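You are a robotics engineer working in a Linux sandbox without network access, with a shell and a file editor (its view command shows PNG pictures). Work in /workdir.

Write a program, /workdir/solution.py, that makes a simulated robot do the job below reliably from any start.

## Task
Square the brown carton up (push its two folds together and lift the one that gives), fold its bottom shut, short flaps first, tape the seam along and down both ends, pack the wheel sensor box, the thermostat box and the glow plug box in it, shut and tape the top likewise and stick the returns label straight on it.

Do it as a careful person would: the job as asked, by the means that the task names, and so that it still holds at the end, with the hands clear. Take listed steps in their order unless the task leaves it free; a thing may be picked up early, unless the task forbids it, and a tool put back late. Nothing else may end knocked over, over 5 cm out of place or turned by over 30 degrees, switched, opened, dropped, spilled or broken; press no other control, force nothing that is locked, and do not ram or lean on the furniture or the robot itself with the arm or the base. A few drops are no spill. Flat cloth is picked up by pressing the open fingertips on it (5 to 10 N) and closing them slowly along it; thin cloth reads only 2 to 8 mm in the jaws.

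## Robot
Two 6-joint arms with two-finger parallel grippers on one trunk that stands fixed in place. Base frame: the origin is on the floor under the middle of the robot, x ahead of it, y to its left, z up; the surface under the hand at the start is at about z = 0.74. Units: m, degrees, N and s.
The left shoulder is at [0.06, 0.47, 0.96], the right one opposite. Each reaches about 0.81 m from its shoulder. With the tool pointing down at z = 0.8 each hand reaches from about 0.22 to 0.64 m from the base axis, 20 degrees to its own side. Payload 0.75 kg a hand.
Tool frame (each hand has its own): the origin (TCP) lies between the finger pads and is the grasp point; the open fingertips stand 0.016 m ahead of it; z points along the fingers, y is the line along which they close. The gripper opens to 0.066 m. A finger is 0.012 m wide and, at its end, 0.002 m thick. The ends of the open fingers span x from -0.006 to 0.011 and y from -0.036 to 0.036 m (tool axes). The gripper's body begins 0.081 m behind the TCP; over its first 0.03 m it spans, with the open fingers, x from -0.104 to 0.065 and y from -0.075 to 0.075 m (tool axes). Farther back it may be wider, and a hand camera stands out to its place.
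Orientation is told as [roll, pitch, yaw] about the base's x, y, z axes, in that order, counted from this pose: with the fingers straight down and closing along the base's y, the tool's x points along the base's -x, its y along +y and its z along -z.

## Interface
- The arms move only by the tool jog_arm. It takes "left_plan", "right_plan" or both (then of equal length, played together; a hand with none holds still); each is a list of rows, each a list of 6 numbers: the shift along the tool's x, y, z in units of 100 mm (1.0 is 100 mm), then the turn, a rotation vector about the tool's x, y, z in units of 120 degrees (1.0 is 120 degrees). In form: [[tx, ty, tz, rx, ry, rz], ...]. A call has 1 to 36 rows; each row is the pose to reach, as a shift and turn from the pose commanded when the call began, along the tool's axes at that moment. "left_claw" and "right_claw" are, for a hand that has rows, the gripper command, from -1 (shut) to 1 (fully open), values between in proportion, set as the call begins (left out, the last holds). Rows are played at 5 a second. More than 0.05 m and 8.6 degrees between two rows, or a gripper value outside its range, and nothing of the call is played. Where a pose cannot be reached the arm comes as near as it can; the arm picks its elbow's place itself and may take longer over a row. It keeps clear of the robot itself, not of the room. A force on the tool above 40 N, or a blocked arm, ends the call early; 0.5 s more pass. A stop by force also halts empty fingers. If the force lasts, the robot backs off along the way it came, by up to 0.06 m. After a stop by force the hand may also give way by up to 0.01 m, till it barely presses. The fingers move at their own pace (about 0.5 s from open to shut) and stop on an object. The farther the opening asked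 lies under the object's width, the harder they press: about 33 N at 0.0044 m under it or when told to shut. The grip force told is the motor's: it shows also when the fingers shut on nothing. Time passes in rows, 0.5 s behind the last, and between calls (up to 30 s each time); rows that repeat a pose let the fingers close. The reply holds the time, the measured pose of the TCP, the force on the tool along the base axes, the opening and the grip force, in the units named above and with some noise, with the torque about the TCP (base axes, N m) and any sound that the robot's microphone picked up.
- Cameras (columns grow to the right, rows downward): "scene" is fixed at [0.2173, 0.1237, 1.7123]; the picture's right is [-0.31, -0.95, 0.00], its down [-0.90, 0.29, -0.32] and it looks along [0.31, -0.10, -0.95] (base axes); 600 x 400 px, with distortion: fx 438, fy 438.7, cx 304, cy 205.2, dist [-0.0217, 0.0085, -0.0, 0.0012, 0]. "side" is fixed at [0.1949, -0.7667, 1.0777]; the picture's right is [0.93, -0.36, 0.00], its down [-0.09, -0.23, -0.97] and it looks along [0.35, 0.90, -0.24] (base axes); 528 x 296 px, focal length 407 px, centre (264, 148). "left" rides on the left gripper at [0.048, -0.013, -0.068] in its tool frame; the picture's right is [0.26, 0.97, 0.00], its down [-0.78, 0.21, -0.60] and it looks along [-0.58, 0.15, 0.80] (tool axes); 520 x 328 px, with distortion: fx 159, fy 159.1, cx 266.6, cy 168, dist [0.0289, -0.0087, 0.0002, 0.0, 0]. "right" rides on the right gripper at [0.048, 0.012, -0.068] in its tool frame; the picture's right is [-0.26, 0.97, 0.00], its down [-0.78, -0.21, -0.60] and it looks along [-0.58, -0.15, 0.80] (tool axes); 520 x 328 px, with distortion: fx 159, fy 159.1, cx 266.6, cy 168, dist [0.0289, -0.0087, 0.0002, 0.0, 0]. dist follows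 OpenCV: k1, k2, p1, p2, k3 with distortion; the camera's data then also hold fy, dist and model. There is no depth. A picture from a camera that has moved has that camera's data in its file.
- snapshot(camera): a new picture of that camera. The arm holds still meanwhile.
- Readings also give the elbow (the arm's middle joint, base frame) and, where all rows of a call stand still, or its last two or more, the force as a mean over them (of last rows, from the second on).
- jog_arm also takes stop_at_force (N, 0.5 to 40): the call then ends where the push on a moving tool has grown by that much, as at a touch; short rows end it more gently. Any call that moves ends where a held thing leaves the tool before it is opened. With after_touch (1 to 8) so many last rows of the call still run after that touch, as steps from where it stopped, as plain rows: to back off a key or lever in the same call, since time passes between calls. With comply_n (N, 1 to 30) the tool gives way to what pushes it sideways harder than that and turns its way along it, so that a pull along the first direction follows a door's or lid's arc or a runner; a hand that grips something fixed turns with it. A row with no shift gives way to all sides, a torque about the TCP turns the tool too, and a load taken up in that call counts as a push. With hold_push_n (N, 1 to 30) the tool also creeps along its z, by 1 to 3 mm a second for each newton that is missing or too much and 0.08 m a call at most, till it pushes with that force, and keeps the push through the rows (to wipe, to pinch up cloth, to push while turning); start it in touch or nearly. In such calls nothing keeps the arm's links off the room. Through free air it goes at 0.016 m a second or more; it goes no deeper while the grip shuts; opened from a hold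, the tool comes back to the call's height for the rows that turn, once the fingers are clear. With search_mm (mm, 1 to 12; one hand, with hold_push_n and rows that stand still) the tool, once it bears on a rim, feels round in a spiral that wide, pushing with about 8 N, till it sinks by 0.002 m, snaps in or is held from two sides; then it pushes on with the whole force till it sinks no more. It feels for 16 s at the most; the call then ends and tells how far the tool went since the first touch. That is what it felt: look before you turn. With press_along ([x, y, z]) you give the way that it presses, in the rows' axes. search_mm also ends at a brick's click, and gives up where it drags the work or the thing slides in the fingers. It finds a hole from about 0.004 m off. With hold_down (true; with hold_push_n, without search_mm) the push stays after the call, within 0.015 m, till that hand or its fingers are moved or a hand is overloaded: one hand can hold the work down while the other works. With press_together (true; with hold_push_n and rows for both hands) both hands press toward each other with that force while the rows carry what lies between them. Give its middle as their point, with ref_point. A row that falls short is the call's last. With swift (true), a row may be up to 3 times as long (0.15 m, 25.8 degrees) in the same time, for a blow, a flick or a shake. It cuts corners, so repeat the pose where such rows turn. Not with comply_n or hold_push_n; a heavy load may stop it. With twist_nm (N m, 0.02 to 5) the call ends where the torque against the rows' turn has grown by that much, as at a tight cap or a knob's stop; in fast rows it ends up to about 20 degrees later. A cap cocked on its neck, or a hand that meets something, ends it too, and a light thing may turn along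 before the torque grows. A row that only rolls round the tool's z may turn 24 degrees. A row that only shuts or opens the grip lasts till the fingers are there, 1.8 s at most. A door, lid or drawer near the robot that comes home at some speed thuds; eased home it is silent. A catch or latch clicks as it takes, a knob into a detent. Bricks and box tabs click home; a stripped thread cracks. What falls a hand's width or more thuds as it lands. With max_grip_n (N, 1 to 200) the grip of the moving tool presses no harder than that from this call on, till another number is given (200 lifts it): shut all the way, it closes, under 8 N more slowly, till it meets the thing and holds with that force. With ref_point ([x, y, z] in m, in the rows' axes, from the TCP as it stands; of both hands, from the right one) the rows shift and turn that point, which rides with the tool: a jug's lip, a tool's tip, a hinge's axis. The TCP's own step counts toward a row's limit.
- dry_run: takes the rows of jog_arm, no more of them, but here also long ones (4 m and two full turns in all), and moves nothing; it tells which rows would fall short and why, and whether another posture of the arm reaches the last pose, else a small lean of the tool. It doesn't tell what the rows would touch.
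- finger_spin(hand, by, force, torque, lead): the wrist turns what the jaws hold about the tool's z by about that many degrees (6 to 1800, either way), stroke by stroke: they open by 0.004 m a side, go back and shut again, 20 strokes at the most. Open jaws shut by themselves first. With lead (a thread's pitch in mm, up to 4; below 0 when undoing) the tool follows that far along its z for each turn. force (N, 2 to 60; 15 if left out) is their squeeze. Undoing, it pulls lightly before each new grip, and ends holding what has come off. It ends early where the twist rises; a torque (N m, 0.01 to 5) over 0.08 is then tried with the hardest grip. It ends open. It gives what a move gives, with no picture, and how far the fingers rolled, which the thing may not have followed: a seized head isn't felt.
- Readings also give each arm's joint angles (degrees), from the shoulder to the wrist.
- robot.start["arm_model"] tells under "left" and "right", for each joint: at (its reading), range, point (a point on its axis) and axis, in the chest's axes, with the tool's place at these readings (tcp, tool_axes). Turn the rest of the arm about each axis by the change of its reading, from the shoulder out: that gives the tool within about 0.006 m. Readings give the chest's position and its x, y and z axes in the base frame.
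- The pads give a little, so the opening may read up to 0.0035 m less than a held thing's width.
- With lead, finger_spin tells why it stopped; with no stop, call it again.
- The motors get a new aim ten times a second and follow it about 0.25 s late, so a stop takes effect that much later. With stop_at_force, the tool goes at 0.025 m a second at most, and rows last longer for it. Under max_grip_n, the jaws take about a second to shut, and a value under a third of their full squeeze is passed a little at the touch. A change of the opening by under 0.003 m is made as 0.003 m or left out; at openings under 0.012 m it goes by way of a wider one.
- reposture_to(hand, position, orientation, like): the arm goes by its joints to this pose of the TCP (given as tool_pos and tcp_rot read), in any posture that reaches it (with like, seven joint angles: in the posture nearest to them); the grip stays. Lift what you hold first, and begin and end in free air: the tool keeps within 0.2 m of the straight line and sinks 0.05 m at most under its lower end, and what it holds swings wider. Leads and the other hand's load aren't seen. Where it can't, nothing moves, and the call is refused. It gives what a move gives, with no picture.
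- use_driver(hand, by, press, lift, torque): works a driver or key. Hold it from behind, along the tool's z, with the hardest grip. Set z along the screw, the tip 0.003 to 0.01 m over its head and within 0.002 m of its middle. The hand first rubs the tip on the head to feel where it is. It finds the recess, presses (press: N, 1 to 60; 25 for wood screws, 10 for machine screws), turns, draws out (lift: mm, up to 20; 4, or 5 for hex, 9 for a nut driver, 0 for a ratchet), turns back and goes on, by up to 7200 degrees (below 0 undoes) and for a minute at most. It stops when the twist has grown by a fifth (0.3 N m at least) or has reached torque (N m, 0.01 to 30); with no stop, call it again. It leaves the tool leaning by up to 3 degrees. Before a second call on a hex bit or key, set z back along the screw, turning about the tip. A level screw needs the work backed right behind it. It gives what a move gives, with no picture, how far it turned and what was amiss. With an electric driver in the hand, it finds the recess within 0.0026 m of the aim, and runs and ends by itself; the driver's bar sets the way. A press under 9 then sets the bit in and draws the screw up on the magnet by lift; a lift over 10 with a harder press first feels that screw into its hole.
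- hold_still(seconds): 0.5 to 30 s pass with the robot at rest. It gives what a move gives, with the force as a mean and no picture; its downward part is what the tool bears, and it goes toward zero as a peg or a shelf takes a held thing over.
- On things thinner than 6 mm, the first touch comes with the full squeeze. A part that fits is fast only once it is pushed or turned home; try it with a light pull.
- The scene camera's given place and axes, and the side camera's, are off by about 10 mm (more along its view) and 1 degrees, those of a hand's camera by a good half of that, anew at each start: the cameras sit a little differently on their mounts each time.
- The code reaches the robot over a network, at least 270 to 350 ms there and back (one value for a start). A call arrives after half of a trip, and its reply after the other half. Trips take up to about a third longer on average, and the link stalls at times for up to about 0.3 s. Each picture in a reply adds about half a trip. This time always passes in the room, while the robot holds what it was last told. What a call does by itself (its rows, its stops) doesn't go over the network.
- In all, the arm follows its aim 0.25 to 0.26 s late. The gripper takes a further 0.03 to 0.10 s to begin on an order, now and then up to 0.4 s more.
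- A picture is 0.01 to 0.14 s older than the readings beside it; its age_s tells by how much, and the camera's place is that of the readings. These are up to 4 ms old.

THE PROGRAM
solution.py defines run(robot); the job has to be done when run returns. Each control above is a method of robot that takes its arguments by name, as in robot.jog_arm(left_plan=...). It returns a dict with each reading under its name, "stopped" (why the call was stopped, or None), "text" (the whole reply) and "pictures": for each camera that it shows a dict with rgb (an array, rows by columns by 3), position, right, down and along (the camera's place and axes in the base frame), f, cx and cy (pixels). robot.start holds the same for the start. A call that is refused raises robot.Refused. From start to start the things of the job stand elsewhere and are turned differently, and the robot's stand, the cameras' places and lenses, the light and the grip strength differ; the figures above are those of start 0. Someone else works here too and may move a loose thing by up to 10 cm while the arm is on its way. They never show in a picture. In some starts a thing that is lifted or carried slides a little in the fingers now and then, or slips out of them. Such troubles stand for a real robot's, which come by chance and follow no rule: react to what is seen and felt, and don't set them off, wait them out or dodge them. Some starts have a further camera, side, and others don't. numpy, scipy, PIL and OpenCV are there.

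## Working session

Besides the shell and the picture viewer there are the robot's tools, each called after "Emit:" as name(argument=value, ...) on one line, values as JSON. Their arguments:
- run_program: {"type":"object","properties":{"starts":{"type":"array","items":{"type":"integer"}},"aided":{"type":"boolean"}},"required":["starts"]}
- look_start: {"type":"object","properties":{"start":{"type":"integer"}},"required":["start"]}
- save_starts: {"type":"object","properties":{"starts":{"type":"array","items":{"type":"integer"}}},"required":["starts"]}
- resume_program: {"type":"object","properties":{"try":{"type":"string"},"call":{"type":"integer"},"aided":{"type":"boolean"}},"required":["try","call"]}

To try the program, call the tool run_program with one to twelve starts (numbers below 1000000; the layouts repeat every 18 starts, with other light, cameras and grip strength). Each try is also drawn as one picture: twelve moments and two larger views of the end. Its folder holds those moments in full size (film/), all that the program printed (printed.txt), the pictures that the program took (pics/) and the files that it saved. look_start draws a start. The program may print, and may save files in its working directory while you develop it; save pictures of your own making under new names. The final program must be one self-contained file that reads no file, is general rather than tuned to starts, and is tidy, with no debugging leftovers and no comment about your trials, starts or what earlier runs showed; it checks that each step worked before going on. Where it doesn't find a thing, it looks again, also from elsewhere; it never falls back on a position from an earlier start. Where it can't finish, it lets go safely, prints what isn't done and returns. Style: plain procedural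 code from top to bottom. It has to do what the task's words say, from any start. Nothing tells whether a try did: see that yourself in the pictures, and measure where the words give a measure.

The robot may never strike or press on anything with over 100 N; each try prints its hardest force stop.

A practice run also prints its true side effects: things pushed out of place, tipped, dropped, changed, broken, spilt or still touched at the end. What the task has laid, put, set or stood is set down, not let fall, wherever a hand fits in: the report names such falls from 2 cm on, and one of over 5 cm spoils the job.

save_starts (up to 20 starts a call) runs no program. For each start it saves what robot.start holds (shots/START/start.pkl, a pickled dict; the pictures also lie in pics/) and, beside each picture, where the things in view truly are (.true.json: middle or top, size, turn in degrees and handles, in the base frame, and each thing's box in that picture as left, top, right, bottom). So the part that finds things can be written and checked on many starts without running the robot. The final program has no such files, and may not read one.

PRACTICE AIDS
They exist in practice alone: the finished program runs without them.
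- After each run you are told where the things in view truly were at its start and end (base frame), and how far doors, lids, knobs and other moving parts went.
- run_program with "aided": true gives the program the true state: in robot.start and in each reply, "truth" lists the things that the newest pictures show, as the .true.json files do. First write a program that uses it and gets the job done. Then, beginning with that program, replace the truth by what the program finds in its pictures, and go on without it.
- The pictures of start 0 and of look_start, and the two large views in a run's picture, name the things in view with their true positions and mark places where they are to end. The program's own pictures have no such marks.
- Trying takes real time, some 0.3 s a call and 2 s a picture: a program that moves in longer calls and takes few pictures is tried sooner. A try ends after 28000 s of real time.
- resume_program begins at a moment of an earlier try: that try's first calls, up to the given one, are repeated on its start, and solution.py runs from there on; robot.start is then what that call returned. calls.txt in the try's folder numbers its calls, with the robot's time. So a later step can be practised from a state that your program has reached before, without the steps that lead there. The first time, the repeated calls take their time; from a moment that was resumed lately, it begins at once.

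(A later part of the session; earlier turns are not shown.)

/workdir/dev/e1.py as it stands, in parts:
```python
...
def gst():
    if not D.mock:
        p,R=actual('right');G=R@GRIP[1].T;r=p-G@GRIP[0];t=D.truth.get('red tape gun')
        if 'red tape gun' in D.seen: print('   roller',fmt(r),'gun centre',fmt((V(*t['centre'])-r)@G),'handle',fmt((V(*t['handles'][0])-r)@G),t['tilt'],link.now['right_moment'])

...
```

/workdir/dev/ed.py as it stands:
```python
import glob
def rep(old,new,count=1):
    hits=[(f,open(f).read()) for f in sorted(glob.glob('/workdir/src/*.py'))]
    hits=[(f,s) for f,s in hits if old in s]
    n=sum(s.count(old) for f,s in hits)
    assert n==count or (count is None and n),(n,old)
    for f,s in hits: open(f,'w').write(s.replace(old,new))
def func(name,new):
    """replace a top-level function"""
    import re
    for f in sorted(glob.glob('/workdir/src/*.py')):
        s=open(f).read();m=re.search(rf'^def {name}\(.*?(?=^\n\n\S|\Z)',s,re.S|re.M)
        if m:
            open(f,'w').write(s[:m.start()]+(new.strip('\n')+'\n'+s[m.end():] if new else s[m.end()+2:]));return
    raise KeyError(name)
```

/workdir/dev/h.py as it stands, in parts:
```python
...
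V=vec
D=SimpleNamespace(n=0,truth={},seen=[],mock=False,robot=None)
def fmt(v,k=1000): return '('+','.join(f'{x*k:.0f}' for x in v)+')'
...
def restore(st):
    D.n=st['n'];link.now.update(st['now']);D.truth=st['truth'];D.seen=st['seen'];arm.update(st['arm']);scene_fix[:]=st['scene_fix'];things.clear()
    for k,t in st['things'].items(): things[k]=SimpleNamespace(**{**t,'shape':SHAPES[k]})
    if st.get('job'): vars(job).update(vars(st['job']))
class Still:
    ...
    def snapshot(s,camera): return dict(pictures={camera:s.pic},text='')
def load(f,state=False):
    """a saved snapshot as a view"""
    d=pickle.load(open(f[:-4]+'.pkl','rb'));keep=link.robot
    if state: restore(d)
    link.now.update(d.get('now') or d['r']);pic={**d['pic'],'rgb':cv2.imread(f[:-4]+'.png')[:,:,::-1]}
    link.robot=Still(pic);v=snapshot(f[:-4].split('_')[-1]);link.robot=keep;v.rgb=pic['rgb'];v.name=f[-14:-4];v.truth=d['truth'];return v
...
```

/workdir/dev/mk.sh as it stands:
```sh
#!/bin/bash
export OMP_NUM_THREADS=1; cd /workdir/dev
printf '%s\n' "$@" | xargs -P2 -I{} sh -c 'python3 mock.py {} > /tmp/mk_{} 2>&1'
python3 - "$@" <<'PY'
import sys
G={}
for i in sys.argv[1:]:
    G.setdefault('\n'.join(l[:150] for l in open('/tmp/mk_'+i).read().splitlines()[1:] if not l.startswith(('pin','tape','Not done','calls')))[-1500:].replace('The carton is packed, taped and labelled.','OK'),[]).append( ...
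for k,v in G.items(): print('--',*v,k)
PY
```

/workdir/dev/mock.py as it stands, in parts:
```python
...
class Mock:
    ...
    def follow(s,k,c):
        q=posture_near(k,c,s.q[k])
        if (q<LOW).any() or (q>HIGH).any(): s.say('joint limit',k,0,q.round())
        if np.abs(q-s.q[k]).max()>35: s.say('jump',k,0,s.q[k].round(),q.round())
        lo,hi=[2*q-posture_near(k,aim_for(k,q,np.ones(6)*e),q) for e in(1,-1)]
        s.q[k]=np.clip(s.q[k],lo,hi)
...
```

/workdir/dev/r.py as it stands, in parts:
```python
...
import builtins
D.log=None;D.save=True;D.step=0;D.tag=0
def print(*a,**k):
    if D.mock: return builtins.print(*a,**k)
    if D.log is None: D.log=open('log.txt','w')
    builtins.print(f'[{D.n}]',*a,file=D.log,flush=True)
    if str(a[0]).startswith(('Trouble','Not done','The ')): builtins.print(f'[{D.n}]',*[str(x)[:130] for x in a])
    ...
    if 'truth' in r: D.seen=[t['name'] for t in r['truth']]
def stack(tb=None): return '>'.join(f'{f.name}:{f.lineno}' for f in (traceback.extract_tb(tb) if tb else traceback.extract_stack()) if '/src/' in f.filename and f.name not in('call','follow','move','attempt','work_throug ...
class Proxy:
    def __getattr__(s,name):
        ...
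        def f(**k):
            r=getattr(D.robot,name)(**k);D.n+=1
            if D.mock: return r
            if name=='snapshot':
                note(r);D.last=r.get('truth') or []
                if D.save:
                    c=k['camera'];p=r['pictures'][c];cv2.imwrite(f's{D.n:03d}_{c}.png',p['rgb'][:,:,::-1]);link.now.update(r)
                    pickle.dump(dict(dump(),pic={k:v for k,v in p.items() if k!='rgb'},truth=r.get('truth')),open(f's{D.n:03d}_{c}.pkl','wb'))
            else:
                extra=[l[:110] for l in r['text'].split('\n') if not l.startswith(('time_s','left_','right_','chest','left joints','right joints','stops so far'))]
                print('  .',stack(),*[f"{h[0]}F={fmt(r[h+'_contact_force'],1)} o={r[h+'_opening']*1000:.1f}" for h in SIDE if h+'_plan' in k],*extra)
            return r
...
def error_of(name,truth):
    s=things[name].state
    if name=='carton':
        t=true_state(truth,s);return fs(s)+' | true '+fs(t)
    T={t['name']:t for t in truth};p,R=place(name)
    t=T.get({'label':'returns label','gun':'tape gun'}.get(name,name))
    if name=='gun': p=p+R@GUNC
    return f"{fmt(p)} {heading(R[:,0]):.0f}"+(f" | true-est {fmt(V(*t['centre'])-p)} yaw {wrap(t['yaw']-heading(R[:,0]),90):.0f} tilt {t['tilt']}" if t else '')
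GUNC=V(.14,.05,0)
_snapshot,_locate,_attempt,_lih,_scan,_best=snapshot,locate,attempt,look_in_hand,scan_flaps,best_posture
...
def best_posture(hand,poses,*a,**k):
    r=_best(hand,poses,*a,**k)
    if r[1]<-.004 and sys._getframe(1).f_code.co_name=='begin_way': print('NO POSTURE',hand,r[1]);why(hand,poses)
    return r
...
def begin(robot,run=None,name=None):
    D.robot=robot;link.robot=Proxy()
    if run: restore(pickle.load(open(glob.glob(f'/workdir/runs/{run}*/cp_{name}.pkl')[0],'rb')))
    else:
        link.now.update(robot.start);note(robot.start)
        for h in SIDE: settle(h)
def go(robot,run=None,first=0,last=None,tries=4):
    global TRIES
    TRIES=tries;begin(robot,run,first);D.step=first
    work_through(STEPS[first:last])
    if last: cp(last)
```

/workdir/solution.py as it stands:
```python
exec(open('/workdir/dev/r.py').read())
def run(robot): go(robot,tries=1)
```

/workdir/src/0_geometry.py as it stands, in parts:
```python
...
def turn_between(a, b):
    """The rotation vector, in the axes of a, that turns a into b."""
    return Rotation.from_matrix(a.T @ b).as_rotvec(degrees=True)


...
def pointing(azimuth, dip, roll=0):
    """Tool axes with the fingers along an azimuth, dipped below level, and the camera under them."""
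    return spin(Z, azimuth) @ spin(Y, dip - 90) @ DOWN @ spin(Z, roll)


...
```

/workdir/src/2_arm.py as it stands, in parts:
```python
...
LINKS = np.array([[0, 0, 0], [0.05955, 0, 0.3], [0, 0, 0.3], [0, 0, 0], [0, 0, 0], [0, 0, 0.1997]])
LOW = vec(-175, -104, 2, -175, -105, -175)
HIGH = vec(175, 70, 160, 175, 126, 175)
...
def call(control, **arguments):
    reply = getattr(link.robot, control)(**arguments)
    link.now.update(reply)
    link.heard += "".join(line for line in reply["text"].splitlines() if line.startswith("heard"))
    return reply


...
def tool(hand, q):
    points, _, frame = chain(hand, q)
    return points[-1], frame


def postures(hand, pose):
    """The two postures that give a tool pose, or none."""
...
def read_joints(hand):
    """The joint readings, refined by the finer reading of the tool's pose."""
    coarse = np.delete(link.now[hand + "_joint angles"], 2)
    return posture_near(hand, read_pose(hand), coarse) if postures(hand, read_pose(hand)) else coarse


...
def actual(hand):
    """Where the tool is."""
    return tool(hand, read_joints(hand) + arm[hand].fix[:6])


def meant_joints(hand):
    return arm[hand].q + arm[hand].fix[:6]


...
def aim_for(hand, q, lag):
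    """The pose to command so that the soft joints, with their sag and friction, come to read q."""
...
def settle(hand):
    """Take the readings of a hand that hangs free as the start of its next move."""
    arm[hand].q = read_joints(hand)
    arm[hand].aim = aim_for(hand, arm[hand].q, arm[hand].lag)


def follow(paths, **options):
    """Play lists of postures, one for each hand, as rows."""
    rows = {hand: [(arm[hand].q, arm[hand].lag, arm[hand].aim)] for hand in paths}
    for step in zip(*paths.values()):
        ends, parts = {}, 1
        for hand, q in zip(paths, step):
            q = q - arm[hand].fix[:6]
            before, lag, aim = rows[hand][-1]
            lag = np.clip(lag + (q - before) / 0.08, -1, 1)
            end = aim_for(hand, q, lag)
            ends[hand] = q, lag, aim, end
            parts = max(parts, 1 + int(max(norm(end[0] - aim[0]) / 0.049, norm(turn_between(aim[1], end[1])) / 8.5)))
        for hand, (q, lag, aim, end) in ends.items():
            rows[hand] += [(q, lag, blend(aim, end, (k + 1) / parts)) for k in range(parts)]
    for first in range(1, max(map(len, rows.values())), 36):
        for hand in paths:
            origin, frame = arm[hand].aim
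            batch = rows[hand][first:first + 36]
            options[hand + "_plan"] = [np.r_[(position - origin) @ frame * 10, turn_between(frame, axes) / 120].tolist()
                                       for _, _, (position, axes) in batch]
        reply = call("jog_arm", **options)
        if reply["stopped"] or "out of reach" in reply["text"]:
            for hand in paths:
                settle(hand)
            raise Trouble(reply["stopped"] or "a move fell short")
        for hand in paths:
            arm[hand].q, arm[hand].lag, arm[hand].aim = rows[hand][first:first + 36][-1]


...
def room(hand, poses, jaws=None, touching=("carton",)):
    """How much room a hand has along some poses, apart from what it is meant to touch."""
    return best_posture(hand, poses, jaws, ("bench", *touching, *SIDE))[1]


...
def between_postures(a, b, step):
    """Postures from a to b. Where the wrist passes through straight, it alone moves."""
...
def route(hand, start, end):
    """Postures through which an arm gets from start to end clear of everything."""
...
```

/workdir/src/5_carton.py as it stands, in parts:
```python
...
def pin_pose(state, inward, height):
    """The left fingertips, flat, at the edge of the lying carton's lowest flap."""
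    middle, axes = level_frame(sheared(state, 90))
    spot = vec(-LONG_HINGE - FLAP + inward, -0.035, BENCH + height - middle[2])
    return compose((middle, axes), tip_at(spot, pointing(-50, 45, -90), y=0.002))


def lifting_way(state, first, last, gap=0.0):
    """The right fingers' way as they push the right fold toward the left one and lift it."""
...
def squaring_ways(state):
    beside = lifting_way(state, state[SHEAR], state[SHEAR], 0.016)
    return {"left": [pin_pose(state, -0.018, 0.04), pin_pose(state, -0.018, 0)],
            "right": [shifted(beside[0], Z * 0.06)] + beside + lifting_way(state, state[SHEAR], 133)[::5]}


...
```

Emit:
run_program(starts=[0], aided=true)

```text
start 0: the program ran to its end; ended at 213 s after 74 calls; force stops 0; side effects: none; picture: runs/066_start0/film.png
truly, at the start (base frame, m): brown carton middle [0.48, 0.065, 0.742], turned -90.0 degrees; wheel sensor box middle [0.374, 0.247, 0.758], turned -176.0 degrees; brown carton inside top [0.435, 0.065, 0.828], turned -90.0 degrees; thermostat box middle [0.511, 0.342, 0.76], turned -53.0 degrees; glow plug box middle [0.623, 0.282, 0.754], turned 59.0 degrees; returns label middle [0.405, -0.33, 0.815], turned -90.0 degrees; brown carton back bottom flap middle [0.386, -0.105, 0.752], turned to 0.0 degrees (shut 90.0, open 0.0); brown carton right bottom flap middle [0.39, -0.14, 0.745], turned to -0.0 degrees (shut 90.0, open 0.0); brown carton front bottom flap middle [0.386, 0.065, 0.742], turned to 0.0 degrees (shut 90.0, open 0.0); brown carton back wall middle [0.48, -0.105, 0.752], turned to 178.0 degrees (shut 90.0, open 0.0); brown carton left bottom flap middle [0.39, 0.1, 0.749], turned to 0.0 degrees (shut 90.0, open 0.0); brown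 carton left wall middle [0.48, 0.1, 0.749], turned to 2.0 degrees (shut 90.0, open 0.0); brown carton back top flap middle [0.574, -0.105, 0.752], turned to 0.0 degrees (shut 90.0, open 0.0); brown carton right top flap middle [0.57, -0.14, 0.745], turned to -0.0 degrees (shut 90.0, open 0.0); brown carton front top flap middle [0.574, 0.065, 0.742], turned to 0.0 degrees (shut 90.0, open 0.0); brown carton left top flap middle [0.57, 0.1, 0.749], turned to 0.0 degrees (shut 90.0, open 0.0)
truly, at the end (base frame, m): wheel sensor box middle [0.374, 0.248, 0.758], turned -177.0 degrees; brown carton inside top [0.456, 0.101, 0.829], turned -90.0 degrees; thermostat box middle [0.511, 0.342, 0.76], turned -53.0 degrees; glow plug box middle [0.624, 0.288, 0.754], turned 59.0 degrees; returns label middle [0.405, -0.33, 0.815], turned -90.0 degrees; brown carton front bottom flap middle [0.407, 0.101, 0.742], turned to -0.0 degrees (shut 90.0, open 0.0); brown carton left bottom flap middle [0.411, 0.136, 0.749], turned to -0.5 degrees (shut 90.0, open 0.0); brown carton back bottom flap middle [0.406, -0.069, 0.752], turned to -1.1 degrees (shut 90.0, open 0.0); brown carton right bottom flap middle [0.41, -0.104, 0.745], turned to -0.0 degrees (shut 90.0, open 0.0); brown carton back wall middle [0.5, -0.069, 0.752], turned to 178.0 degrees (shut 90.0, open 0.0); brown carton left wall middle [0.501, 0.136, 0.749], turned to 2.0 degrees (shut 90.0, open 0.0); brown carton back top flap middle [0.594, -0.069, 0.752], turned to 0.0 degrees (shut 90.0, open 0.0); brown carton right top flap middle [0.59, -0.104, 0.745], turned to 0.3 degrees (shut 90.0, open 0.0); label feeder middle [0.431, -0.33, 0.777], turned -90.0 degrees; brown carton front top flap middle [0.594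, 0.101, 0.742], turned to 0.5 degrees (shut 90.0, open 0.0); brown carton left top flap middle [0.591, 0.136, 0.749], turned to -0.1 degrees (shut 90.0, open 0.0)
truly, parts that move: brown carton back bottom flap turns from 90 (shut) to 0 (open) degrees: 0 at the start, -1.1 to 0 on the way, -1.1 at the end; brown carton right bottom flap turns from 90 (shut) to 0 (open) degrees: -0 at the start, -0 to -0 on the way, -0 at the end; brown carton front bottom flap turns from 90 (shut) to 0 (open) degrees: 0 at the start, 0 to 0.1 on the way, -0 at the end; brown carton back wall turns from 90 (shut) to 0 (open) degrees: 178 at the start, 178 to 178 on the way, 178 at the end; brown carton left bottom flap turns from 90 (shut) to 0 (open) degrees: 0 at the start, -0.5 to 0.4 on the way, -0.5 at the end; brown carton left wall turns from 90 (shut) to 0 (open) degrees: 2 at the start, 2 to 2 on the way, 2 at the end; brown carton back top flap turns from 90 (shut) to 0 (open) degrees: 0 at the start, 0 to 0 on the way, 0 at the end; brown carton right top flap turns from 90 (shut) to 0 (open) degrees: -0 at the start, -0 to 0.3 on the way, 0.3 at the end
[74] Trouble while squaring the carton: the carton did not stay square.
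[74] Not done: squaring the carton, standing it bottom up, folding the bottom's short flaps, shutting and taping the bottom, turning the carton o
```

```bash
cd /workdir; grep -v "survey" runs/066_start0/log.txt | sed 's/square_up:/sq/' | cut -c1-170
```

```text
[3] look carton s 0.89 (489,-17,747) 0 90 -1 2 0/0/0/0 0/0/0/0 | true (?,?,?) ? ? ? ? ?/0/?/? ?/?/?/? 2s
[3] look gun s 0.86 (633,-406,769) 82 2s
[3] look label s 0.85 (409,-329,815) -1 | true-est (-4,-1,0) yaw 1 tilt 0 1s
[3] look leaflet s 0.88 (765,-37,740) -0 2s
[3] look wheel sensor box s 0.84 (382,253,758) 2 | true-est (-8,-6,0) yaw 2 tilt 0 1s
[3] look glow plug box s 0.85 (635,287,754) 58 | true-est (-12,-5,0) yaw 1 tilt 0 1s
[3] look thermostat box s 0.85 (522,348,760) -52 | true-est (-11,-6,0) yaw -1 tilt 0 1s
[43] == cp 1 t=114
[44] look carton s 0.92 (476,-19,747) 0 90 0 2 0/0/0/0 0/0/0/0 | true (?,?,?) ? ? ? ? ?/0/?/? ?/?/?/? 1s
[45]   . sq103>slide_flat:77>approach:103>begin_way:335>set_jaws:317 lF=(5,-0,1) o=19.7
[46]   . sq103>slide_flat:77>approach:103>begin_way:336>travel:310 lF=(-5,6,2) o=19.7
[47]   . sq103>slide_flat:77>approach:103>begin_way:335>set_jaws:317 rF=(6,1,2) o=19.7
[48]   . sq103>slide_flat:77>approach:103>begin_way:336>travel:310 rF=(-3,-4,2) o=19.7
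[51] look carton slr 0.87 (476,-19,747) 0 90 0 2 0/0/0/0 0/0/0/0 | true (480,-20,747) 0 90 0 2 0/0/0/0 0/0/0/0 1s
[52]   . sq103>slide_flat:77 lF=(-1,1,-4) o=19.7 rF=(1,1,-6) o=19.7
[53] look carton s 0.90 (483,20,747) 0 90 0 2 0/0/0/0 0/0/0/0 | true (488,19,747) 0 90 0 2 0/0/0/0 0/0/0/0 1s
[54]   . sq104>approach:103>begin_way:335>set_jaws:317 lF=(2,-2,-4) o=0.0
[55]   . sq104>approach:103>begin_way:336>travel:310 lF=(2,-3,-1) o=0.0
[56]   . sq104>approach:103>begin_way:335>set_jaws:317 rF=(-1,-0,-4) o=0.0
[57]   . sq104>approach:103>begin_way:336>travel:310 rF=(7,5,-4) o=0.0
[60] look carton slr 0.89 (483,20,747) 0 90 0 2 0/0/0/0 0/0/0/0 | true (488,19,747) 0 90 0 2 0/0/0/0 0/0/0/0 1s
[61]   . sq106>pin_lower_layer:89 lF=(-3,4,3) o=0.0
[62]   . sq106>pin_lower_layer:90 lF=(-12,15,18) o=0.0
[63]   . sq106>pin_lower_layer:92 lF=(3,-3,-6) o=0.0
[64]   . sq106>pin_lower_layer:93 lF=(-4,3,4) o=0.0
[65]   . sq106>pin_lower_layer:95 lF=(-6,7,16) o=0.0
[65] pin -0.5 3.0
[66]   . sq108 rF=(-1,-1,4) o=0.0
[67]   . sq110 rF=(-7,-7,3) o=0.0
[68]   . sq111
[69]   . sq112 rF=(8,4,-4) o=0.0
[70]   . sq115 lF=(4,-4,-4) o=0.0
[71]   . sq117
[74] look carton slr 0.88 (496,17,747) 0 90 0 2 0/0/0/0 0/0/0/0 | true (500,16,747) 0 90 0 2 0/0/-1/0 0/0/0/1 4s
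[74] raised at sq120
[74] Trouble while squaring the carton: the carton did not stay square.
[74] Not done: squaring the carton, standing it bottom up, folding the bottom's short flaps, shutting and taping the bottom, turning the carton over, packing the wheel se
```

```bash
cd /workdir/dev && python3 - <<'EOF'
from ed import *
rep("max(map(len, rows.values())), 36):","max(map(len, rows.values())), ROWS):")
rep("first:first + 36]","first:first + ROWS]",2)
rep("LOW = vec(","ROWS = 36\nLOW = vec(")
s=open('r.py').read()
s=s.replace('''*extra)
            return r''','''*extra)
                if any(t in stack() for t in D.trace):
                    T=[]
                    for c in D.cams: s.snapshot(camera=c);T+=D.last
                    print('     true',*[error_of(n,T).split('|')[-1] for n in D.names],*[f'{h[0]}tip={fmt(actual(h)[0]+actual(h)[1][:,2]*.016)}' for h in SIDE])
            return r''')
s=s.replace("D.log=None;","D.trace=();D.cams=('left','right');D.names=['carton'];D.log=None;")
open('r.py','w').write(s)
EOF
python3 - <<'EOF'
exec(open('/workdir/dev/h.py').read())
restore(pickle.load(open('/workdir/runs/066_start0/cp_1.pkl','rb')))
for h in SIDE: print(h,arm[h].fix.round(2))
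print(scene_fix.round(2))
for n,t in things.items(): print(n,fmt(t.state[:3]),t.state[5].round(1))
FIX0={'left':V(.37,1.28,-1.36,-1.95,1.68,3.71,-6.55,.06,6.69,.11,.11,-.06),'right':V(.12,.75,-1.03,-1.25,1.79,-2.59,-.27,4.41,-5.96,.31,-.06,-.09)}
for h,p in(('left',pin_pose(things['carton'].state,0,0)),('right',lifting_way(things['carton'].state,2,2)[0])):
    q=postures(h,p)[0];print(h,fmt(tool(h,q-arm[h].fix[:6]+FIX0[h][:6])[0]-p[0]),fmt(tool(h,q-arm[h].fix[:6])[0]-p[0]))
EOF
cat > /workdir/solution.py <<'EOF'
exec(open('/workdir/dev/r.py').read())
def run(robot):
    global ROWS
    D.trace=['pin_lower','square_up:108','square_up:110'];D.cams=('left','right','side');ROWS=6
    go(robot,'066',1,2,tries=1)
EOF
```

```text
left [ 0.49  0.29 -0.08 -1.97  1.31  3.75 -5.26  0.06  7.22  0.2   0.02 -0.1 ]
right [ 0.54  0.33 -0.31 -1.59  1.46 -2.18  1.01  4.15 -7.33  0.31 -0.17 -0.1 ]
[ 3.39 -0.44  3.51 -0.69  0.15 -0.48]
carton (476,-19,747) 0.0
gun (553,-536,769) 82.4
label (401,-330,815) -0.2
leaflet (748,-39,740) 0.1
wheel sensor box (369,249,758) 3.7
glow plug box (619,285,754) 59.0
thermostat box (506,344,760) -52.4
feeder (427,-330,777) -0.2
left (4,-5,-2) (2,5,-1)
right (4,-0,-0) (4,2,2)
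```

Emit:
resume_program(try="066_start0", call=43, aided=true)

```text
start 0: the program ran to its end; ended at 275 s after 100 calls; force stops 0; side effects: none; picture: runs/067_start0/film.png
truly, at the start (base frame, m): brown carton middle [0.48, 0.065, 0.742], turned -90.0 degrees; wheel sensor box middle [0.374, 0.247, 0.758], turned -176.0 degrees; brown carton inside top [0.435, 0.065, 0.828], turned -90.0 degrees; thermostat box middle [0.511, 0.342, 0.76], turned -53.0 degrees; glow plug box middle [0.623, 0.282, 0.754], turned 59.0 degrees; returns label middle [0.405, -0.33, 0.815], turned -90.0 degrees; brown carton back bottom flap middle [0.386, -0.105, 0.752], turned to 0.0 degrees (shut 90.0, open 0.0); brown carton right bottom flap middle [0.39, -0.14, 0.745], turned to -0.0 degrees (shut 90.0, open 0.0); brown carton front bottom flap middle [0.386, 0.065, 0.742], turned to 0.0 degrees (shut 90.0, open 0.0); brown carton back wall middle [0.48, -0.105, 0.752], turned to 178.0 degrees (shut 90.0, open 0.0); brown carton left bottom flap middle [0.39, 0.1, 0.749], turned to 0.0 degrees (shut 90.0, open 0.0); brown carton left wall middle [0.48, 0.1, 0.749], turned to 2.0 degrees (shut 90.0, open 0.0); brown carton back top flap middle [0.574, -0.105, 0.752], turned to 0.0 degrees (shut 90.0, open 0.0); brown carton right top flap middle [0.57, -0.14, 0.745], turned to -0.0 degrees (shut 90.0, open 0.0); brown carton front top flap middle [0.574, 0.065, 0.742], turned to 0.0 degrees (shut 90.0, open 0.0); brown carton left top flap middle [0.57, 0.1, 0.749], turned to 0.0 degrees (shut 90.0, open 0.0)
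truly, at the end (base frame, m): wheel sensor box middle [0.371, 0.332, 0.758], turned -147.0 degrees; brown carton inside top [0.544, 0.332, 0.829], turned -102.0 degrees; thermostat box middle [0.552, 0.483, 0.76], turned -9.0 degrees; glow plug box middle [0.696, 0.48, 0.754], turned 78.0 degrees; returns label middle [0.405, -0.33, 0.815], turned -90.0 degrees; brown carton right bottom flap middle [0.456, 0.142, 0.748], turned to 0.9 degrees (shut 90.0, open 0.0); brown carton back bottom flap middle [0.46, 0.177, 0.758], turned to -0.6 degrees (shut 90.0, open 0.0); label feeder middle [0.431, -0.33, 0.777], turned -90.0 degrees; brown carton right wall middle [0.544, 0.123, 0.748], turned to 3.8 degrees (shut 90.0, open 0.0); brown carton back wall middle [0.552, 0.157, 0.757], turned to 176.2 degrees (shut 90.0, open 0.0); brown carton right top flap middle [0.632, 0.104, 0.747], turned to -0.0 degrees (shut 90.0, open 0.0); brown carton back top flap middle [0.643, 0.138, 0.757], turned to 0.0 degrees (shut 90.0, open 0.0); brown carton front bottom flap middle [0.496, 0.343, 0.742], turned to -0.3 degrees (shut 90.0, open 0.0); red tape gun middle [0.626, -0.404, 0.769], turned -98.0 degrees; brown carton left bottom flap middle [0.507, 0.377, 0.751], turned to 0.7 degrees (shut 90.0, open 0.0); carton leaflet middle [0.849, -0.04, 0.873], turned -90.0 degrees
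truly, parts that move: brown carton back bottom flap turns from 90 (shut) to 0 (open) degrees: 0 at the start, -0.7 to 0 on the way, -0.6 at the end; brown carton right bottom flap turns from 90 (shut) to 0 (open) degrees: -0 at the start, -0 to 2.7 on the way, 0.9 at the end; brown carton front bottom flap turns from 90 (shut) to 0 (open) degrees: 0 at the start, -0.9 to 0.1 on the way, -0.3 at the end; brown carton back wall turns from 90 (shut) to 0 (open) degrees: 178 at the start, 143.3 to 178 on the way, 176.2 at the end; brown carton left bottom flap turns from 90 (shut) to 0 (open) degrees: 0 at the start, 0 to 1.9 on the way, 0.7 at the end; brown carton left wall turns from 90 (shut) to 0 (open) degrees: 2 at the start, 2 to 36.7 on the way, 3.8 at the end; brown carton back top flap turns from 90 (shut) to 0 (open) degrees: 0 at the start, 0 to 0 on the way, 0 at the end; brown carton right top flap turns from 90 (shut) to 0 (open) degrees: -0 at the start, -0 to -0 on the way, -0 at the end
[142] Trouble while squaring the carton: the carton is not seen where it should be.
[143] Not done: squaring the carton
```

```bash
cd /workdir && grep "true  true\|pin\|square_up:1\(08\|10\)" runs/067_start0/log.txt | sed 's/square_up:/sq/; s/ 0\/0\/0\/0//g; s/  */ /g' | cut -c1-130 | head -32
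```

```text
[72] . sq106>pin_lower_layer:89 lF=(-3,3,4) o=0.0
[75] true true (490,18,747) 0 90 -1 2 ?/0/0/? ltip=(332,68,781) rtip=(415,-197,800)
[76] . sq106>pin_lower_layer:90 lF=(-6,10,13) o=0.0
[79] true true (490,18,747) 0 90 -1 2 ?/0/0/? ltip=(333,70,752) rtip=(414,-198,801)
[80] . sq106>pin_lower_layer:92 lF=(2,-4,-6) o=0.0
[83] true true (490,18,747) 0 90 -1 2 ?/0/0/0 ltip=(335,67,741) rtip=(414,-198,801)
[84] . sq106>pin_lower_layer:93 lF=(-3,5,2) o=0.0
[87] true true (490,18,747) 0 90 -1 2 ?/0/0/? ltip=(333,68,752) rtip=(414,-198,801)
[88] . sq106>pin_lower_layer:95 lF=(-4,4,3) o=0.0
[91] true true (493,17,747) 0 90 -1 2 ?/0/0/? ltip=(339,71,745) rtip=(414,-198,801)
[92] . sq106>pin_lower_layer:95 lF=(-4,4,11) o=0.0
[95] true true (498,15,747) 0 90 -1 2 ?/0/0/0 ltip=(354,67,747) rtip=(414,-198,801)
[96] . sq106>pin_lower_layer:95 lF=(-5,3,15) o=0.0
[99] true true (498,15,747) 0 90 -1 2 ?/0/0/0 ltip=(361,61,744) rtip=(414,-198,801)
[99] pin -0.2 2.8
[100] . sq108 rF=(-1,-1,2) o=0.0
[103] true true (498,15,747) 0 90 -1 2 ?/0/0/0 ltip=(360,57,744) rtip=(414,-198,801)
[104] . sq108 rF=(1,0,3) o=0.0
[107] true true (498,15,747) 0 90 -1 2 ?/0/0/0 ltip=(360,57,744) rtip=(410,-198,759)
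[108] . sq110 rF=(8,1,-7) o=0.0
[111] true true (500,21,762) 0 90 0 12 1/0/-1/0 ?/0/0/? ltip=(360,57,744) rtip=(411,-197,743)
[112] . sq110 rF=(6,-2,-7) o=0.0
[115] true true (501,43,794) 0 90 1 37 1/2/0/0 ?/0/0/? ltip=(361,56,744) rtip=(417,-183,771)
[116] . sq110 rF=(-7,-8,1) o=0.0
[119] true true (518,99,815) -13 90 -2 18 2/2/-1/-1 ?/0/0/0 ltip=(362,56,744) rtip=(420,-146,837)
[120] . sq110 rF=(-8,-7,2) o=0.0
[123] true true (554,157,821) -15 91 -6 19 2/2/-1/-1 ?/0/0/0 ltip=(360,57,741) rtip=(426,-85,876)
[124] . sq110 rF=(-7,-6,1) o=0.0
[127] true true (566,217,814) -12 91 -9 19 2/2/-1/-1 1/0/0/0 ltip=(360,57,741) rtip=(451,-19,889)
[128] . sq110 rF=(-8,-8,2) o=0.0
[131] true true (573,253,802) -8 91 -11 20 2/2/-1/-1 1/0/0/0 ltip=(360,57,741) rtip=(453,44,875)
```

```bash
cd /workdir/dev && export OMP_NUM_THREADS=1 && cat > /tmp/a.py <<'EOF'
import sys; sys.argv=['x']
exec(open('/workdir/dev/mock.py').read())
begin(Mock())
def hull(o):
    return np.array([(x,s*(o/2+y),.016-d) for s in(1,-1) for d in np.arange(0,.04,.0005) for x in np.linspace(-.006,.006+d*.4,7) for y in(0,.002+d*.364)])
R_=[]
for o in(0,.066):
  H=hull(o)
  for az,dip,roll in product(range(-70,11,10),range(20,56,5),range(-180,180,10)):
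    A=pointing(az,dip,roll);P=H@A.T;low=P[P[:,2]<P[:,2].min()+.0002];c=low[low[:,0].argmax()];P=P-c
    pen=-P[P[:,2]>.0054][:,0].max()
    B=BODY[:,:3]@A.T-c
    rail=np.array([(x,y,-.081) for x in(-.02,.02) for y in(-.075,.075)]+[(-.104,0,-.09),(.065,0,-.075)])@A.T-c
    if pen<-.002 or rail[:,2].min()<-.001 or (B[:,0]+BODY[:,3]).max()>-pen or rail[:,0].max()>-pen: continue
    r=[round(float(room('left',[(V(x-.1355+dx,.075,z)-c,A) for dx,z in((-.015,.77),(-.015,.744),(.005,.744))],o))*1000) if 1 else 0 for x in(.48,.465) if room('left',[(V(x-.1355+dx,.075,z)-c,A) for dx,z in((-.015,.77),(-.015,.744),(.005,.744))],o)>-1]
    if r and r[0]>-10: R_.append((round(pen*1000,1),o,az,dip,roll,r,round(rail[:,2].min()*1000)))
for o in(0,.066):
  for lim in(-10,0,10):
    for r in sorted([r for r in R_ if r[1]==o and r[5][0]>lim])[::-1][:4]: print(*r)
for az,dip in((-25,39),(-50,45)):
    P=hull(0)@pointing(az,dip,-90).T;low=P[P[:,2]<P[:,2].min()+.0002];P=P-low[low[:,0].argmax()];print(az,dip,-P[P[:,2]>.0054][:,0].max())
EOF
python3 /tmp/a.py
```

```text
-0.8 0 -30 40 -90 [1, -13] 6
-0.9 0 -20 40 -90 [-7, -20] 6
-1.2 0 -20 40 -100 [-6, -19] 5
-1.2 0 -30 40 -100 [2, -12] 5
-0.8 0 -30 40 -90 [1, -13] 6
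-1.2 0 -30 40 -100 [2, -12] 5
-1.3 0 -30 45 -90 [13, 0] 17
-1.3 0 -40 40 -100 [13, -1] 5
-1.3 0 -30 45 -90 [13, 0] 17
-1.3 0 -40 40 -100 [13, -1] 5
-1.7 0 -30 45 -100 [14, 1] 16
-1.9 0 10 50 90 [16, 4] 27
-25 39 -0.0007912624784768233
-50 45 -0.000950854747289915
```

```bash
cd /workdir/dev && python3 - <<'EOF'
from ed import *
rep("pointing(-50, 45, -90)","pointing(-27, np.interp(state[0], (0.45, 0.48), (53, 42)), -90)")
s=open('r.py').read()
s=s.replace("                    T=[]\n","                    T=[];link.now.update(r)\n").replace("'tape gun'","'red tape gun'")
s=s.replace("GUNC=V(.14,.05,0)","GUNC=V(.1402,.05,0)")
s=s.replace("'attempt','work_through','run','snapshot'))","'attempt','work_through','run','snapshot','begin_way'))")
open('r.py','w').write(s)
EOF
cat > /workdir/solution.py <<'EOF'
exec(open('/workdir/dev/r.py').read())
def run(robot): go(robot,'066',1,tries=1)
EOF
cat > /workdir/dev/lg.sh <<'EOF'
#!/bin/bash
# lg.sh RUN [pattern]: compact log (looks, troubles, sounds, stops)
for f in /workdir/runs/$1*/log.txt; do echo "# $f" | sed 's/.workdir.runs.//'; grep -E "${2:-^\[[0-9]+\] [a-zA-Z=]|heard|stopped}" $f | grep -v "Not done" | sed 's/ 0\/0\/0\/0//g; s/ [?0]\/[?0]\/[?0]\/[?0]//g; s/  */ /g; s/ | true (?,?,?) ? ? ? ?/ |/; s/ [0-9]s$//; s/look //; s/ box//' | cut -c1-150; done
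EOF
chmod +x /workdir/dev/lg.sh
```

```text
(no output)
```

Emit:
resume_program(try="066_start0", call=43, aided=true)

```text
start 0: the program ran to its end; ended at 145 s after 12 calls; force stops 0; side effects: none; picture: runs/068_start0/film.png
truly, at the start (base frame, m): brown carton middle [0.48, 0.065, 0.742], turned -90.0 degrees; wheel sensor box middle [0.374, 0.247, 0.758], turned -176.0 degrees; brown carton inside top [0.435, 0.065, 0.828], turned -90.0 degrees; thermostat box middle [0.511, 0.342, 0.76], turned -53.0 degrees; glow plug box middle [0.623, 0.282, 0.754], turned 59.0 degrees; returns label middle [0.405, -0.33, 0.815], turned -90.0 degrees; brown carton back bottom flap middle [0.386, -0.105, 0.752], turned to 0.0 degrees (shut 90.0, open 0.0); brown carton right bottom flap middle [0.39, -0.14, 0.745], turned to -0.0 degrees (shut 90.0, open 0.0); brown carton front bottom flap middle [0.386, 0.065, 0.742], turned to 0.0 degrees (shut 90.0, open 0.0); brown carton back wall middle [0.48, -0.105, 0.752], turned to 178.0 degrees (shut 90.0, open 0.0); brown carton left bottom flap middle [0.39, 0.1, 0.749], turned to 0.0 degrees (shut 90.0, open 0.0); brown carton left wall middle [0.48, 0.1, 0.749], turned to 2.0 degrees (shut 90.0, open 0.0); brown carton back top flap middle [0.574, -0.105, 0.752], turned to 0.0 degrees (shut 90.0, open 0.0); brown carton right top flap middle [0.57, -0.14, 0.745], turned to -0.0 degrees (shut 90.0, open 0.0); brown carton front top flap middle [0.574, 0.065, 0.742], turned to 0.0 degrees (shut 90.0, open 0.0); brown carton left top flap middle [0.57, 0.1, 0.749], turned to 0.0 degrees (shut 90.0, open 0.0)
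truly, at the end (base frame, m): wheel sensor box middle [0.376, 0.259, 0.758], turned -176.0 degrees; brown carton inside top [0.451, 0.106, 0.828], turned -95.0 degrees; thermostat box middle [0.511, 0.342, 0.76], turned -53.0 degrees; glow plug box middle [0.623, 0.282, 0.754], turned 59.0 degrees; returns label middle [0.405, -0.33, 0.815], turned -90.0 degrees; brown carton back wall middle [0.481, -0.067, 0.752], turned to 178.0 degrees (shut 90.0, open 0.0); brown carton front bottom flap middle [0.402, 0.11, 0.742], turned to 0.1 degrees (shut 90.0, open 0.0); brown carton back bottom flap middle [0.387, -0.059, 0.752], turned to 0.0 degrees (shut 90.0, open 0.0); brown carton right bottom flap middle [0.388, -0.095, 0.745], turned to -0.0 degrees (shut 90.0, open 0.0); brown carton left bottom flap middle [0.409, 0.145, 0.749], turned to 0.0 degrees (shut 90.0, open 0.0); brown carton right top flap middle [0.567, -0.11, 0.745], turned to -0.0 degrees (shut 90.0, open 0.0); brown carton back top flap middle [0.574, -0.076, 0.752], turned to 0.0 degrees (shut 90.0, open 0.0); brown carton left wall middle [0.499, 0.137, 0.749], turned to 2.0 degrees (shut 90.0, open 0.0); brown carton front top flap middle [0.589, 0.094, 0.742], turned to 0.0 degrees (shut 90.0, open 0.0); brown carton left top flap middle [0.588, 0.129, 0.749], turned to 0.0 degrees (shut 90.0, open 0.0); label feeder middle [0.431, -0.33, 0.777], turned -90.0 degrees
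truly, parts that move: brown carton back bottom flap turns from 90 (shut) to 0 (open) degrees: 0 at the start, 0 to 0 on the way, 0 at the end; brown carton right bottom flap turns from 90 (shut) to 0 (open) degrees: -0 at the start, -0 to -0 on the way, -0 at the end; brown carton front bottom flap turns from 90 (shut) to 0 (open) degrees: 0 at the start, 0 to 0.1 on the way, 0.1 at the end; brown carton back wall turns from 90 (shut) to 0 (open) degrees: 178 at the start, 178 to 178 on the way, 178 at the end; brown carton left bottom flap turns from 90 (shut) to 0 (open) degrees: 0 at the start, 0 to 0 on the way, 0 at the end; brown carton left wall turns from 90 (shut) to 0 (open) degrees: 2 at the start, 2 to 2 on the way, 2 at the end; brown carton back top flap turns from 90 (shut) to 0 (open) degrees: 0 at the start, 0 to 0 on the way, 0 at the end; brown carton right top flap turns from 90 (shut) to 0 (open) degrees: -0 at the start, -0 to -0 on the way, -0 at the end
[55] Trouble while squaring the carton: a move fell short.
[55] Not done: squaring the carton, standing it bottom up, folding the bottom's short flaps, shutting and taping the bottom, turning the carton o
```

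```bash
cd /workdir && dev/lg.sh 068
```

```text
# 068_start0/log.txt
[44] carton s 0.92 (476,-19,747) 0 90 0 2 |
[51] carton slr 0.88 (475,-19,747) 0 90 0 2 | true (480,-20,747) 0 90 0 2
[53] carton s 0.90 (484,18,747) 0 90 -5 2 | true (488,18,747) 0 90 -5 2
[55] raised at square_up:104>approach:103>travel:311
[55] Trouble while squaring the carton: a move fell short.
```

```bash
cd /workdir && tail -6 runs/068_start0/log.txt | cut -c1-300; tail -2 runs/068_start0/calls.txt | cut -c1-300; cd dev; python3 - <<'EOF'
exec(open('/workdir/dev/h.py').read())
restore(pickle.load(open('/workdir/runs/068_start0/s053_scene.pkl','rb')))
s=things['carton'].state;s[:6]=.484,.018,.747,0,90,-5
w=squaring_ways(s)['left'];e,r=best_posture('left',w,0,('bench','carton',*BOXES,*SIDE));print(meant_joints('left').round(),e.round(),r);link.now['left_opening']=0
print([x.round() for x in route('left',meant_joints('left'),e)])
for y,yaw in product((.01,.02,.03),(0,-5)):
    s[:6]=.48,y,.747,0,90,yaw;print(y,yaw,[round(room(h,w,0,('carton',*BOXES)),4) for h,w in squaring_ways(s).items()])
EOF
```

```text
[53] look carton s 0.90 (484,18,747) 0 90 -5 2 0/0/0/0 0/0/0/0 | true (488,18,747) 0 90 -5 2 0/0/0/0 0/0/0/0 1s
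[54]   . square_up:104>approach:103>set_jaws:318 lF=(3,-1,-3) o=0.0
[55]   . square_up:104>approach:103>travel:311 lF=(2,0,1) o=0.0 left hand out of reach, approached as far as the arm can: row 8 (row 8: the arm can't take that pose from this
[55] raised at square_up:104>approach:103>travel:311
[55] Trouble while squaring the carton: a move fell short.
[55] Not done: squaring the carton, standing it bottom up, folding the bottom's short flaps, shutting and taping the bottom, turning the carton over, packing the wheel sensor box, packing the glow plug box, packing the thermostat box, folding the top's short flaps, shutting and taping the top, stick
54 141.2 s jog_arm
55 144.4 s jog_arm
[41. 34. 90. -6. 36. 16.] [ 65.  29. 124.  59. -29.  58.] 0.013808887968301958
[array([ 48.,  29., 103.,   7.,  16.,  29.]), array([ 65.,  29., 124.,  59., -29.,  58.])]
0.01 0 [np.float64(0.0002), np.float64(-0.0031)]
0.01 -5 [np.float64(0.0099), np.float64(0.0006)]
0.02 0 [np.float64(0.0002), np.float64(0.0026)]
0.02 -5 [np.float64(0.0099), np.float64(0.0078)]
0.03 0 [np.float64(0.0002), np.float64(0.0102)]
0.03 -5 [np.float64(0.0099), np.float64(0.0161)]
```

```bash
cd /workdir && sed -i 's/l\[:110\]/l[:330]/' dev/r.py && cat > solution.py <<'EOF'
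exec(open('/workdir/dev/r.py').read())
def run(robot):
    begin(robot,'066',1);link.now.update(robot.start);k='left';settle(k)
    def dry(path):
        o,f=arm[k].aim;rows=[np.r_[(p-o)@f*10,turn_between(f,R)/120].tolist() for p,R in (aim_for(k,q-arm[k].fix[:6],np.zeros(6)) for q in path)]
        print([fmt(q[3:],1) for q in path]);print(robot.dry_run(left_plan=rows)['text'][:500])
    a,b,c=meant_joints(k),V(48,29,103,7,16,29),V(65,29,124,59,-29,58)
    dry(np.vstack([between_postures(a,b,9),between_postures(b,c,9)]))
    P=between_postures(b,c,9);dry(np.vstack([between_postures(a,b,9),P[abs(P[:,4])>1]]))
    b=V(48,29,103,0,10,29);b2=V(48,29,103,0,-30,29)
    dry(np.vstack([between_postures(a,b,9),between_postures(b,b2,9),between_postures(b2,c,9)]))
EOF
```

```text
(no output)
```

Emit:
resume_program(try="068_start0", call=54)

```text
start 0: the program ran to its end; ended at 143 s after 3 calls; force stops 0; side effects: none; picture: runs/069_start0/film.png
truly, at the start (base frame, m): brown carton middle [0.48, 0.065, 0.742], turned -90.0 degrees; wheel sensor box middle [0.374, 0.247, 0.758], turned -176.0 degrees; brown carton inside top [0.435, 0.065, 0.828], turned -90.0 degrees; thermostat box middle [0.511, 0.342, 0.76], turned -53.0 degrees; glow plug box middle [0.623, 0.282, 0.754], turned 59.0 degrees; returns label middle [0.405, -0.33, 0.815], turned -90.0 degrees; brown carton back bottom flap middle [0.386, -0.105, 0.752], turned to 0.0 degrees (shut 90.0, open 0.0); brown carton right bottom flap middle [0.39, -0.14, 0.745], turned to -0.0 degrees (shut 90.0, open 0.0); brown carton front bottom flap middle [0.386, 0.065, 0.742], turned to 0.0 degrees (shut 90.0, open 0.0); brown carton back wall middle [0.48, -0.105, 0.752], turned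 to 178.0 degrees (shut 90.0, open 0.0); brown carton left bottom flap middle [0.39, 0.1, 0.749], turned to 0.0 degrees (shut 90.0, open 0.0); brown carton left wall middle [0.48, 0.1, 0.749], turned to 2.0 degrees (shut 90.0, open 0.0); brown carton back top flap middle [0.574, -0.105, 0.752], turned to 0.0 degrees (shut 90.0, open 0.0); brown carton right top flap middle [0.57, -0.14, 0.745], turned to -0.0 degrees (shut 90.0, open 0.0); brown carton front top flap middle [0.574, 0.065, 0.742], turned to 0.0 degrees (shut 90.0, open 0.0); brown carton left top flap middle [0.57, 0.1, 0.749], turned to 0.0 degrees (shut 90.0, open 0.0)
truly, at the end (base frame, m): wheel sensor box middle [0.376, 0.259, 0.758], turned -176.0 degrees; brown carton inside top [0.451, 0.106, 0.828], turned -95.0 degrees; thermostat box middle [0.511, 0.342, 0.76], turned -53.0 degrees; glow plug box middle [0.623, 0.282, 0.754], turned 59.0 degrees; returns label middle [0.405, -0.33, 0.815], turned -90.0 degrees; brown carton back wall middle [0.481, -0.067, 0.752], turned to 178.0 degrees (shut 90.0, open 0.0); brown carton left wall middle [0.499, 0.137, 0.749], turned to 2.0 degrees (shut 90.0, open 0.0); brown carton left bottom flap middle [0.409, 0.145, 0.749], turned to 0.0 degrees (shut 90.0, open 0.0); brown carton back bottom flap middle [0.387, -0.059, 0.752], turned to 0.0 degrees (shut 90.0, open 0.0); brown carton right bottom flap middle [0.388, -0.095, 0.745], turned to -0.0 degrees (shut 90.0, open 0.0); brown carton front bottom flap middle [0.402, 0.11, 0.742], turned to 0.1 degrees (shut 90.0, open 0.0); brown carton right top flap middle [0.567, -0.11, 0.745], turned to -0.0 degrees (shut 90.0, open 0.0); brown carton left top flap middle [0.588, 0.129, 0.749], turned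 to 0.0 degrees (shut 90.0, open 0.0); brown carton back top flap middle [0.574, -0.076, 0.752], turned to 0.0 degrees (shut 90.0, open 0.0); brown carton front top flap middle [0.589, 0.094, 0.742], turned to 0.0 degrees (shut 90.0, open 0.0); label feeder middle [0.431, -0.33, 0.777], turned -90.0 degrees
truly, parts that move: brown carton back bottom flap turns from 90 (shut) to 0 (open) degrees: 0 at the start, 0 to 0 on the way, 0 at the end; brown carton right bottom flap turns from 90 (shut) to 0 (open) degrees: -0 at the start, -0 to -0 on the way, -0 at the end; brown carton front bottom flap turns from 90 (shut) to 0 (open) degrees: 0 at the start, 0 to 0.1 on the way, 0.1 at the end; brown carton back wall turns from 90 (shut) to 0 (open) degrees: 178 at the start, 178 to 178 on the way, 178 at the end; brown carton left bottom flap turns from 90 (shut) to 0 (open) degrees: 0 at the start, 0 to 0 on the way, 0 at the end; brown carton left wall turns from 90 (shut) to 0 (open) degrees: 2 at the start, 2 to 2 on the way, 2 at the end; brown carton back top flap turns from 90 (shut) to 0 (open) degrees: 0 at the start, 0 to 0 on the way, 0 at the end; brown carton right top flap turns from 90 (shut) to 0 (open) degrees: -0 at the start, -0 to -0 on the way, -0 at the end
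```

```bash
cd /workdir && cat runs/069_start0/log.txt
```

```text
[43] ['(-3,31,19)', '(1,26,22)', '(4,21,26)', '(7,16,29)', '(13,13,32)', '(19,11,36)', '(25,8,39)', '(25,0,39)', '(25,-8,39)', '(32,-12,43)', '(39,-16,47)', '(46,-21,51)', '(52,-25,54)', '(59,-29,58)']
[43] every row is in reach
[43] ['(-3,31,19)', '(1,26,22)', '(4,21,26)', '(7,16,29)', '(13,13,32)', '(19,11,36)', '(25,8,39)', '(25,-8,39)', '(32,-12,43)', '(39,-16,47)', '(46,-21,51)', '(52,-25,54)', '(59,-29,58)']
[43] every row is in reach
[43] ['(-4,30,19)', '(-3,23,22)', '(-1,17,26)', '(0,10,29)', '(0,8,29)', '(0,0,29)', '(0,-8,29)', '(0,-15,29)', '(0,-23,29)', '(0,-30,29)', '(7,-30,33)', '(15,-30,36)', '(22,-30,40)', '(30,-30,44)', '(37,-29,47)', '(44,-29,51)', '(52,-29,54)', '(59,-29,58)']
[43] every row is in reach
```

```bash
cd /workdir && cat > solution.py <<'EOF'
exec(open('/workdir/dev/r.py').read())
def run(robot):
    begin(robot,'066',1);link.now.update(robot.start);k='left';settle(k)
    def dry(path):
        o,f=arm[k].aim;rows=[np.r_[(p-o)@f*10,turn_between(f,R)/120].tolist() for p,R in (tool(k,q) for q in path)]
        t=robot.dry_run(left_plan=rows)['text'];T.add(t[:400]);return '.' if 'every' in t else 'X'
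    T=set();a=arm[k].q
    for b in(V(54,29,110,25,8,39),V(54,29,110,2,8,0),V(45,20,100,-50,8,70)):
        P=between_postures(a,b,9);e=np.eye(6)[4]
        print('one',''.join(dry(np.vstack([P,b+e*(m-8),b-e*16])) for m in np.arange(-4,4.1,.25)))
        print('two',''.join(dry(np.vstack([P,b+e*(m-8+3.6),b+e*(m-8-3.6),b-e*16])) for m in np.arange(-3,3.1,.25)))
    print(*T,sep='\n')
    b=V(54,19,110,25,8,39);follow({k:between_postures(meant_joints(k),b,9)})
    q=b-arm[k].fix[:6]-e*16;p,R=tool(k,q);t=link.now['time_s']
    r=call('reposture_to',hand=k,position=p.tolist(),orientation=Rotation.from_matrix(R@DOWN).as_euler('xyz',degrees=True).tolist(),like=np.insert(q,2,0).tolist())
    print(q,read_joints(k),r['time_s']-t)
EOF
```

```text
(no output)
```

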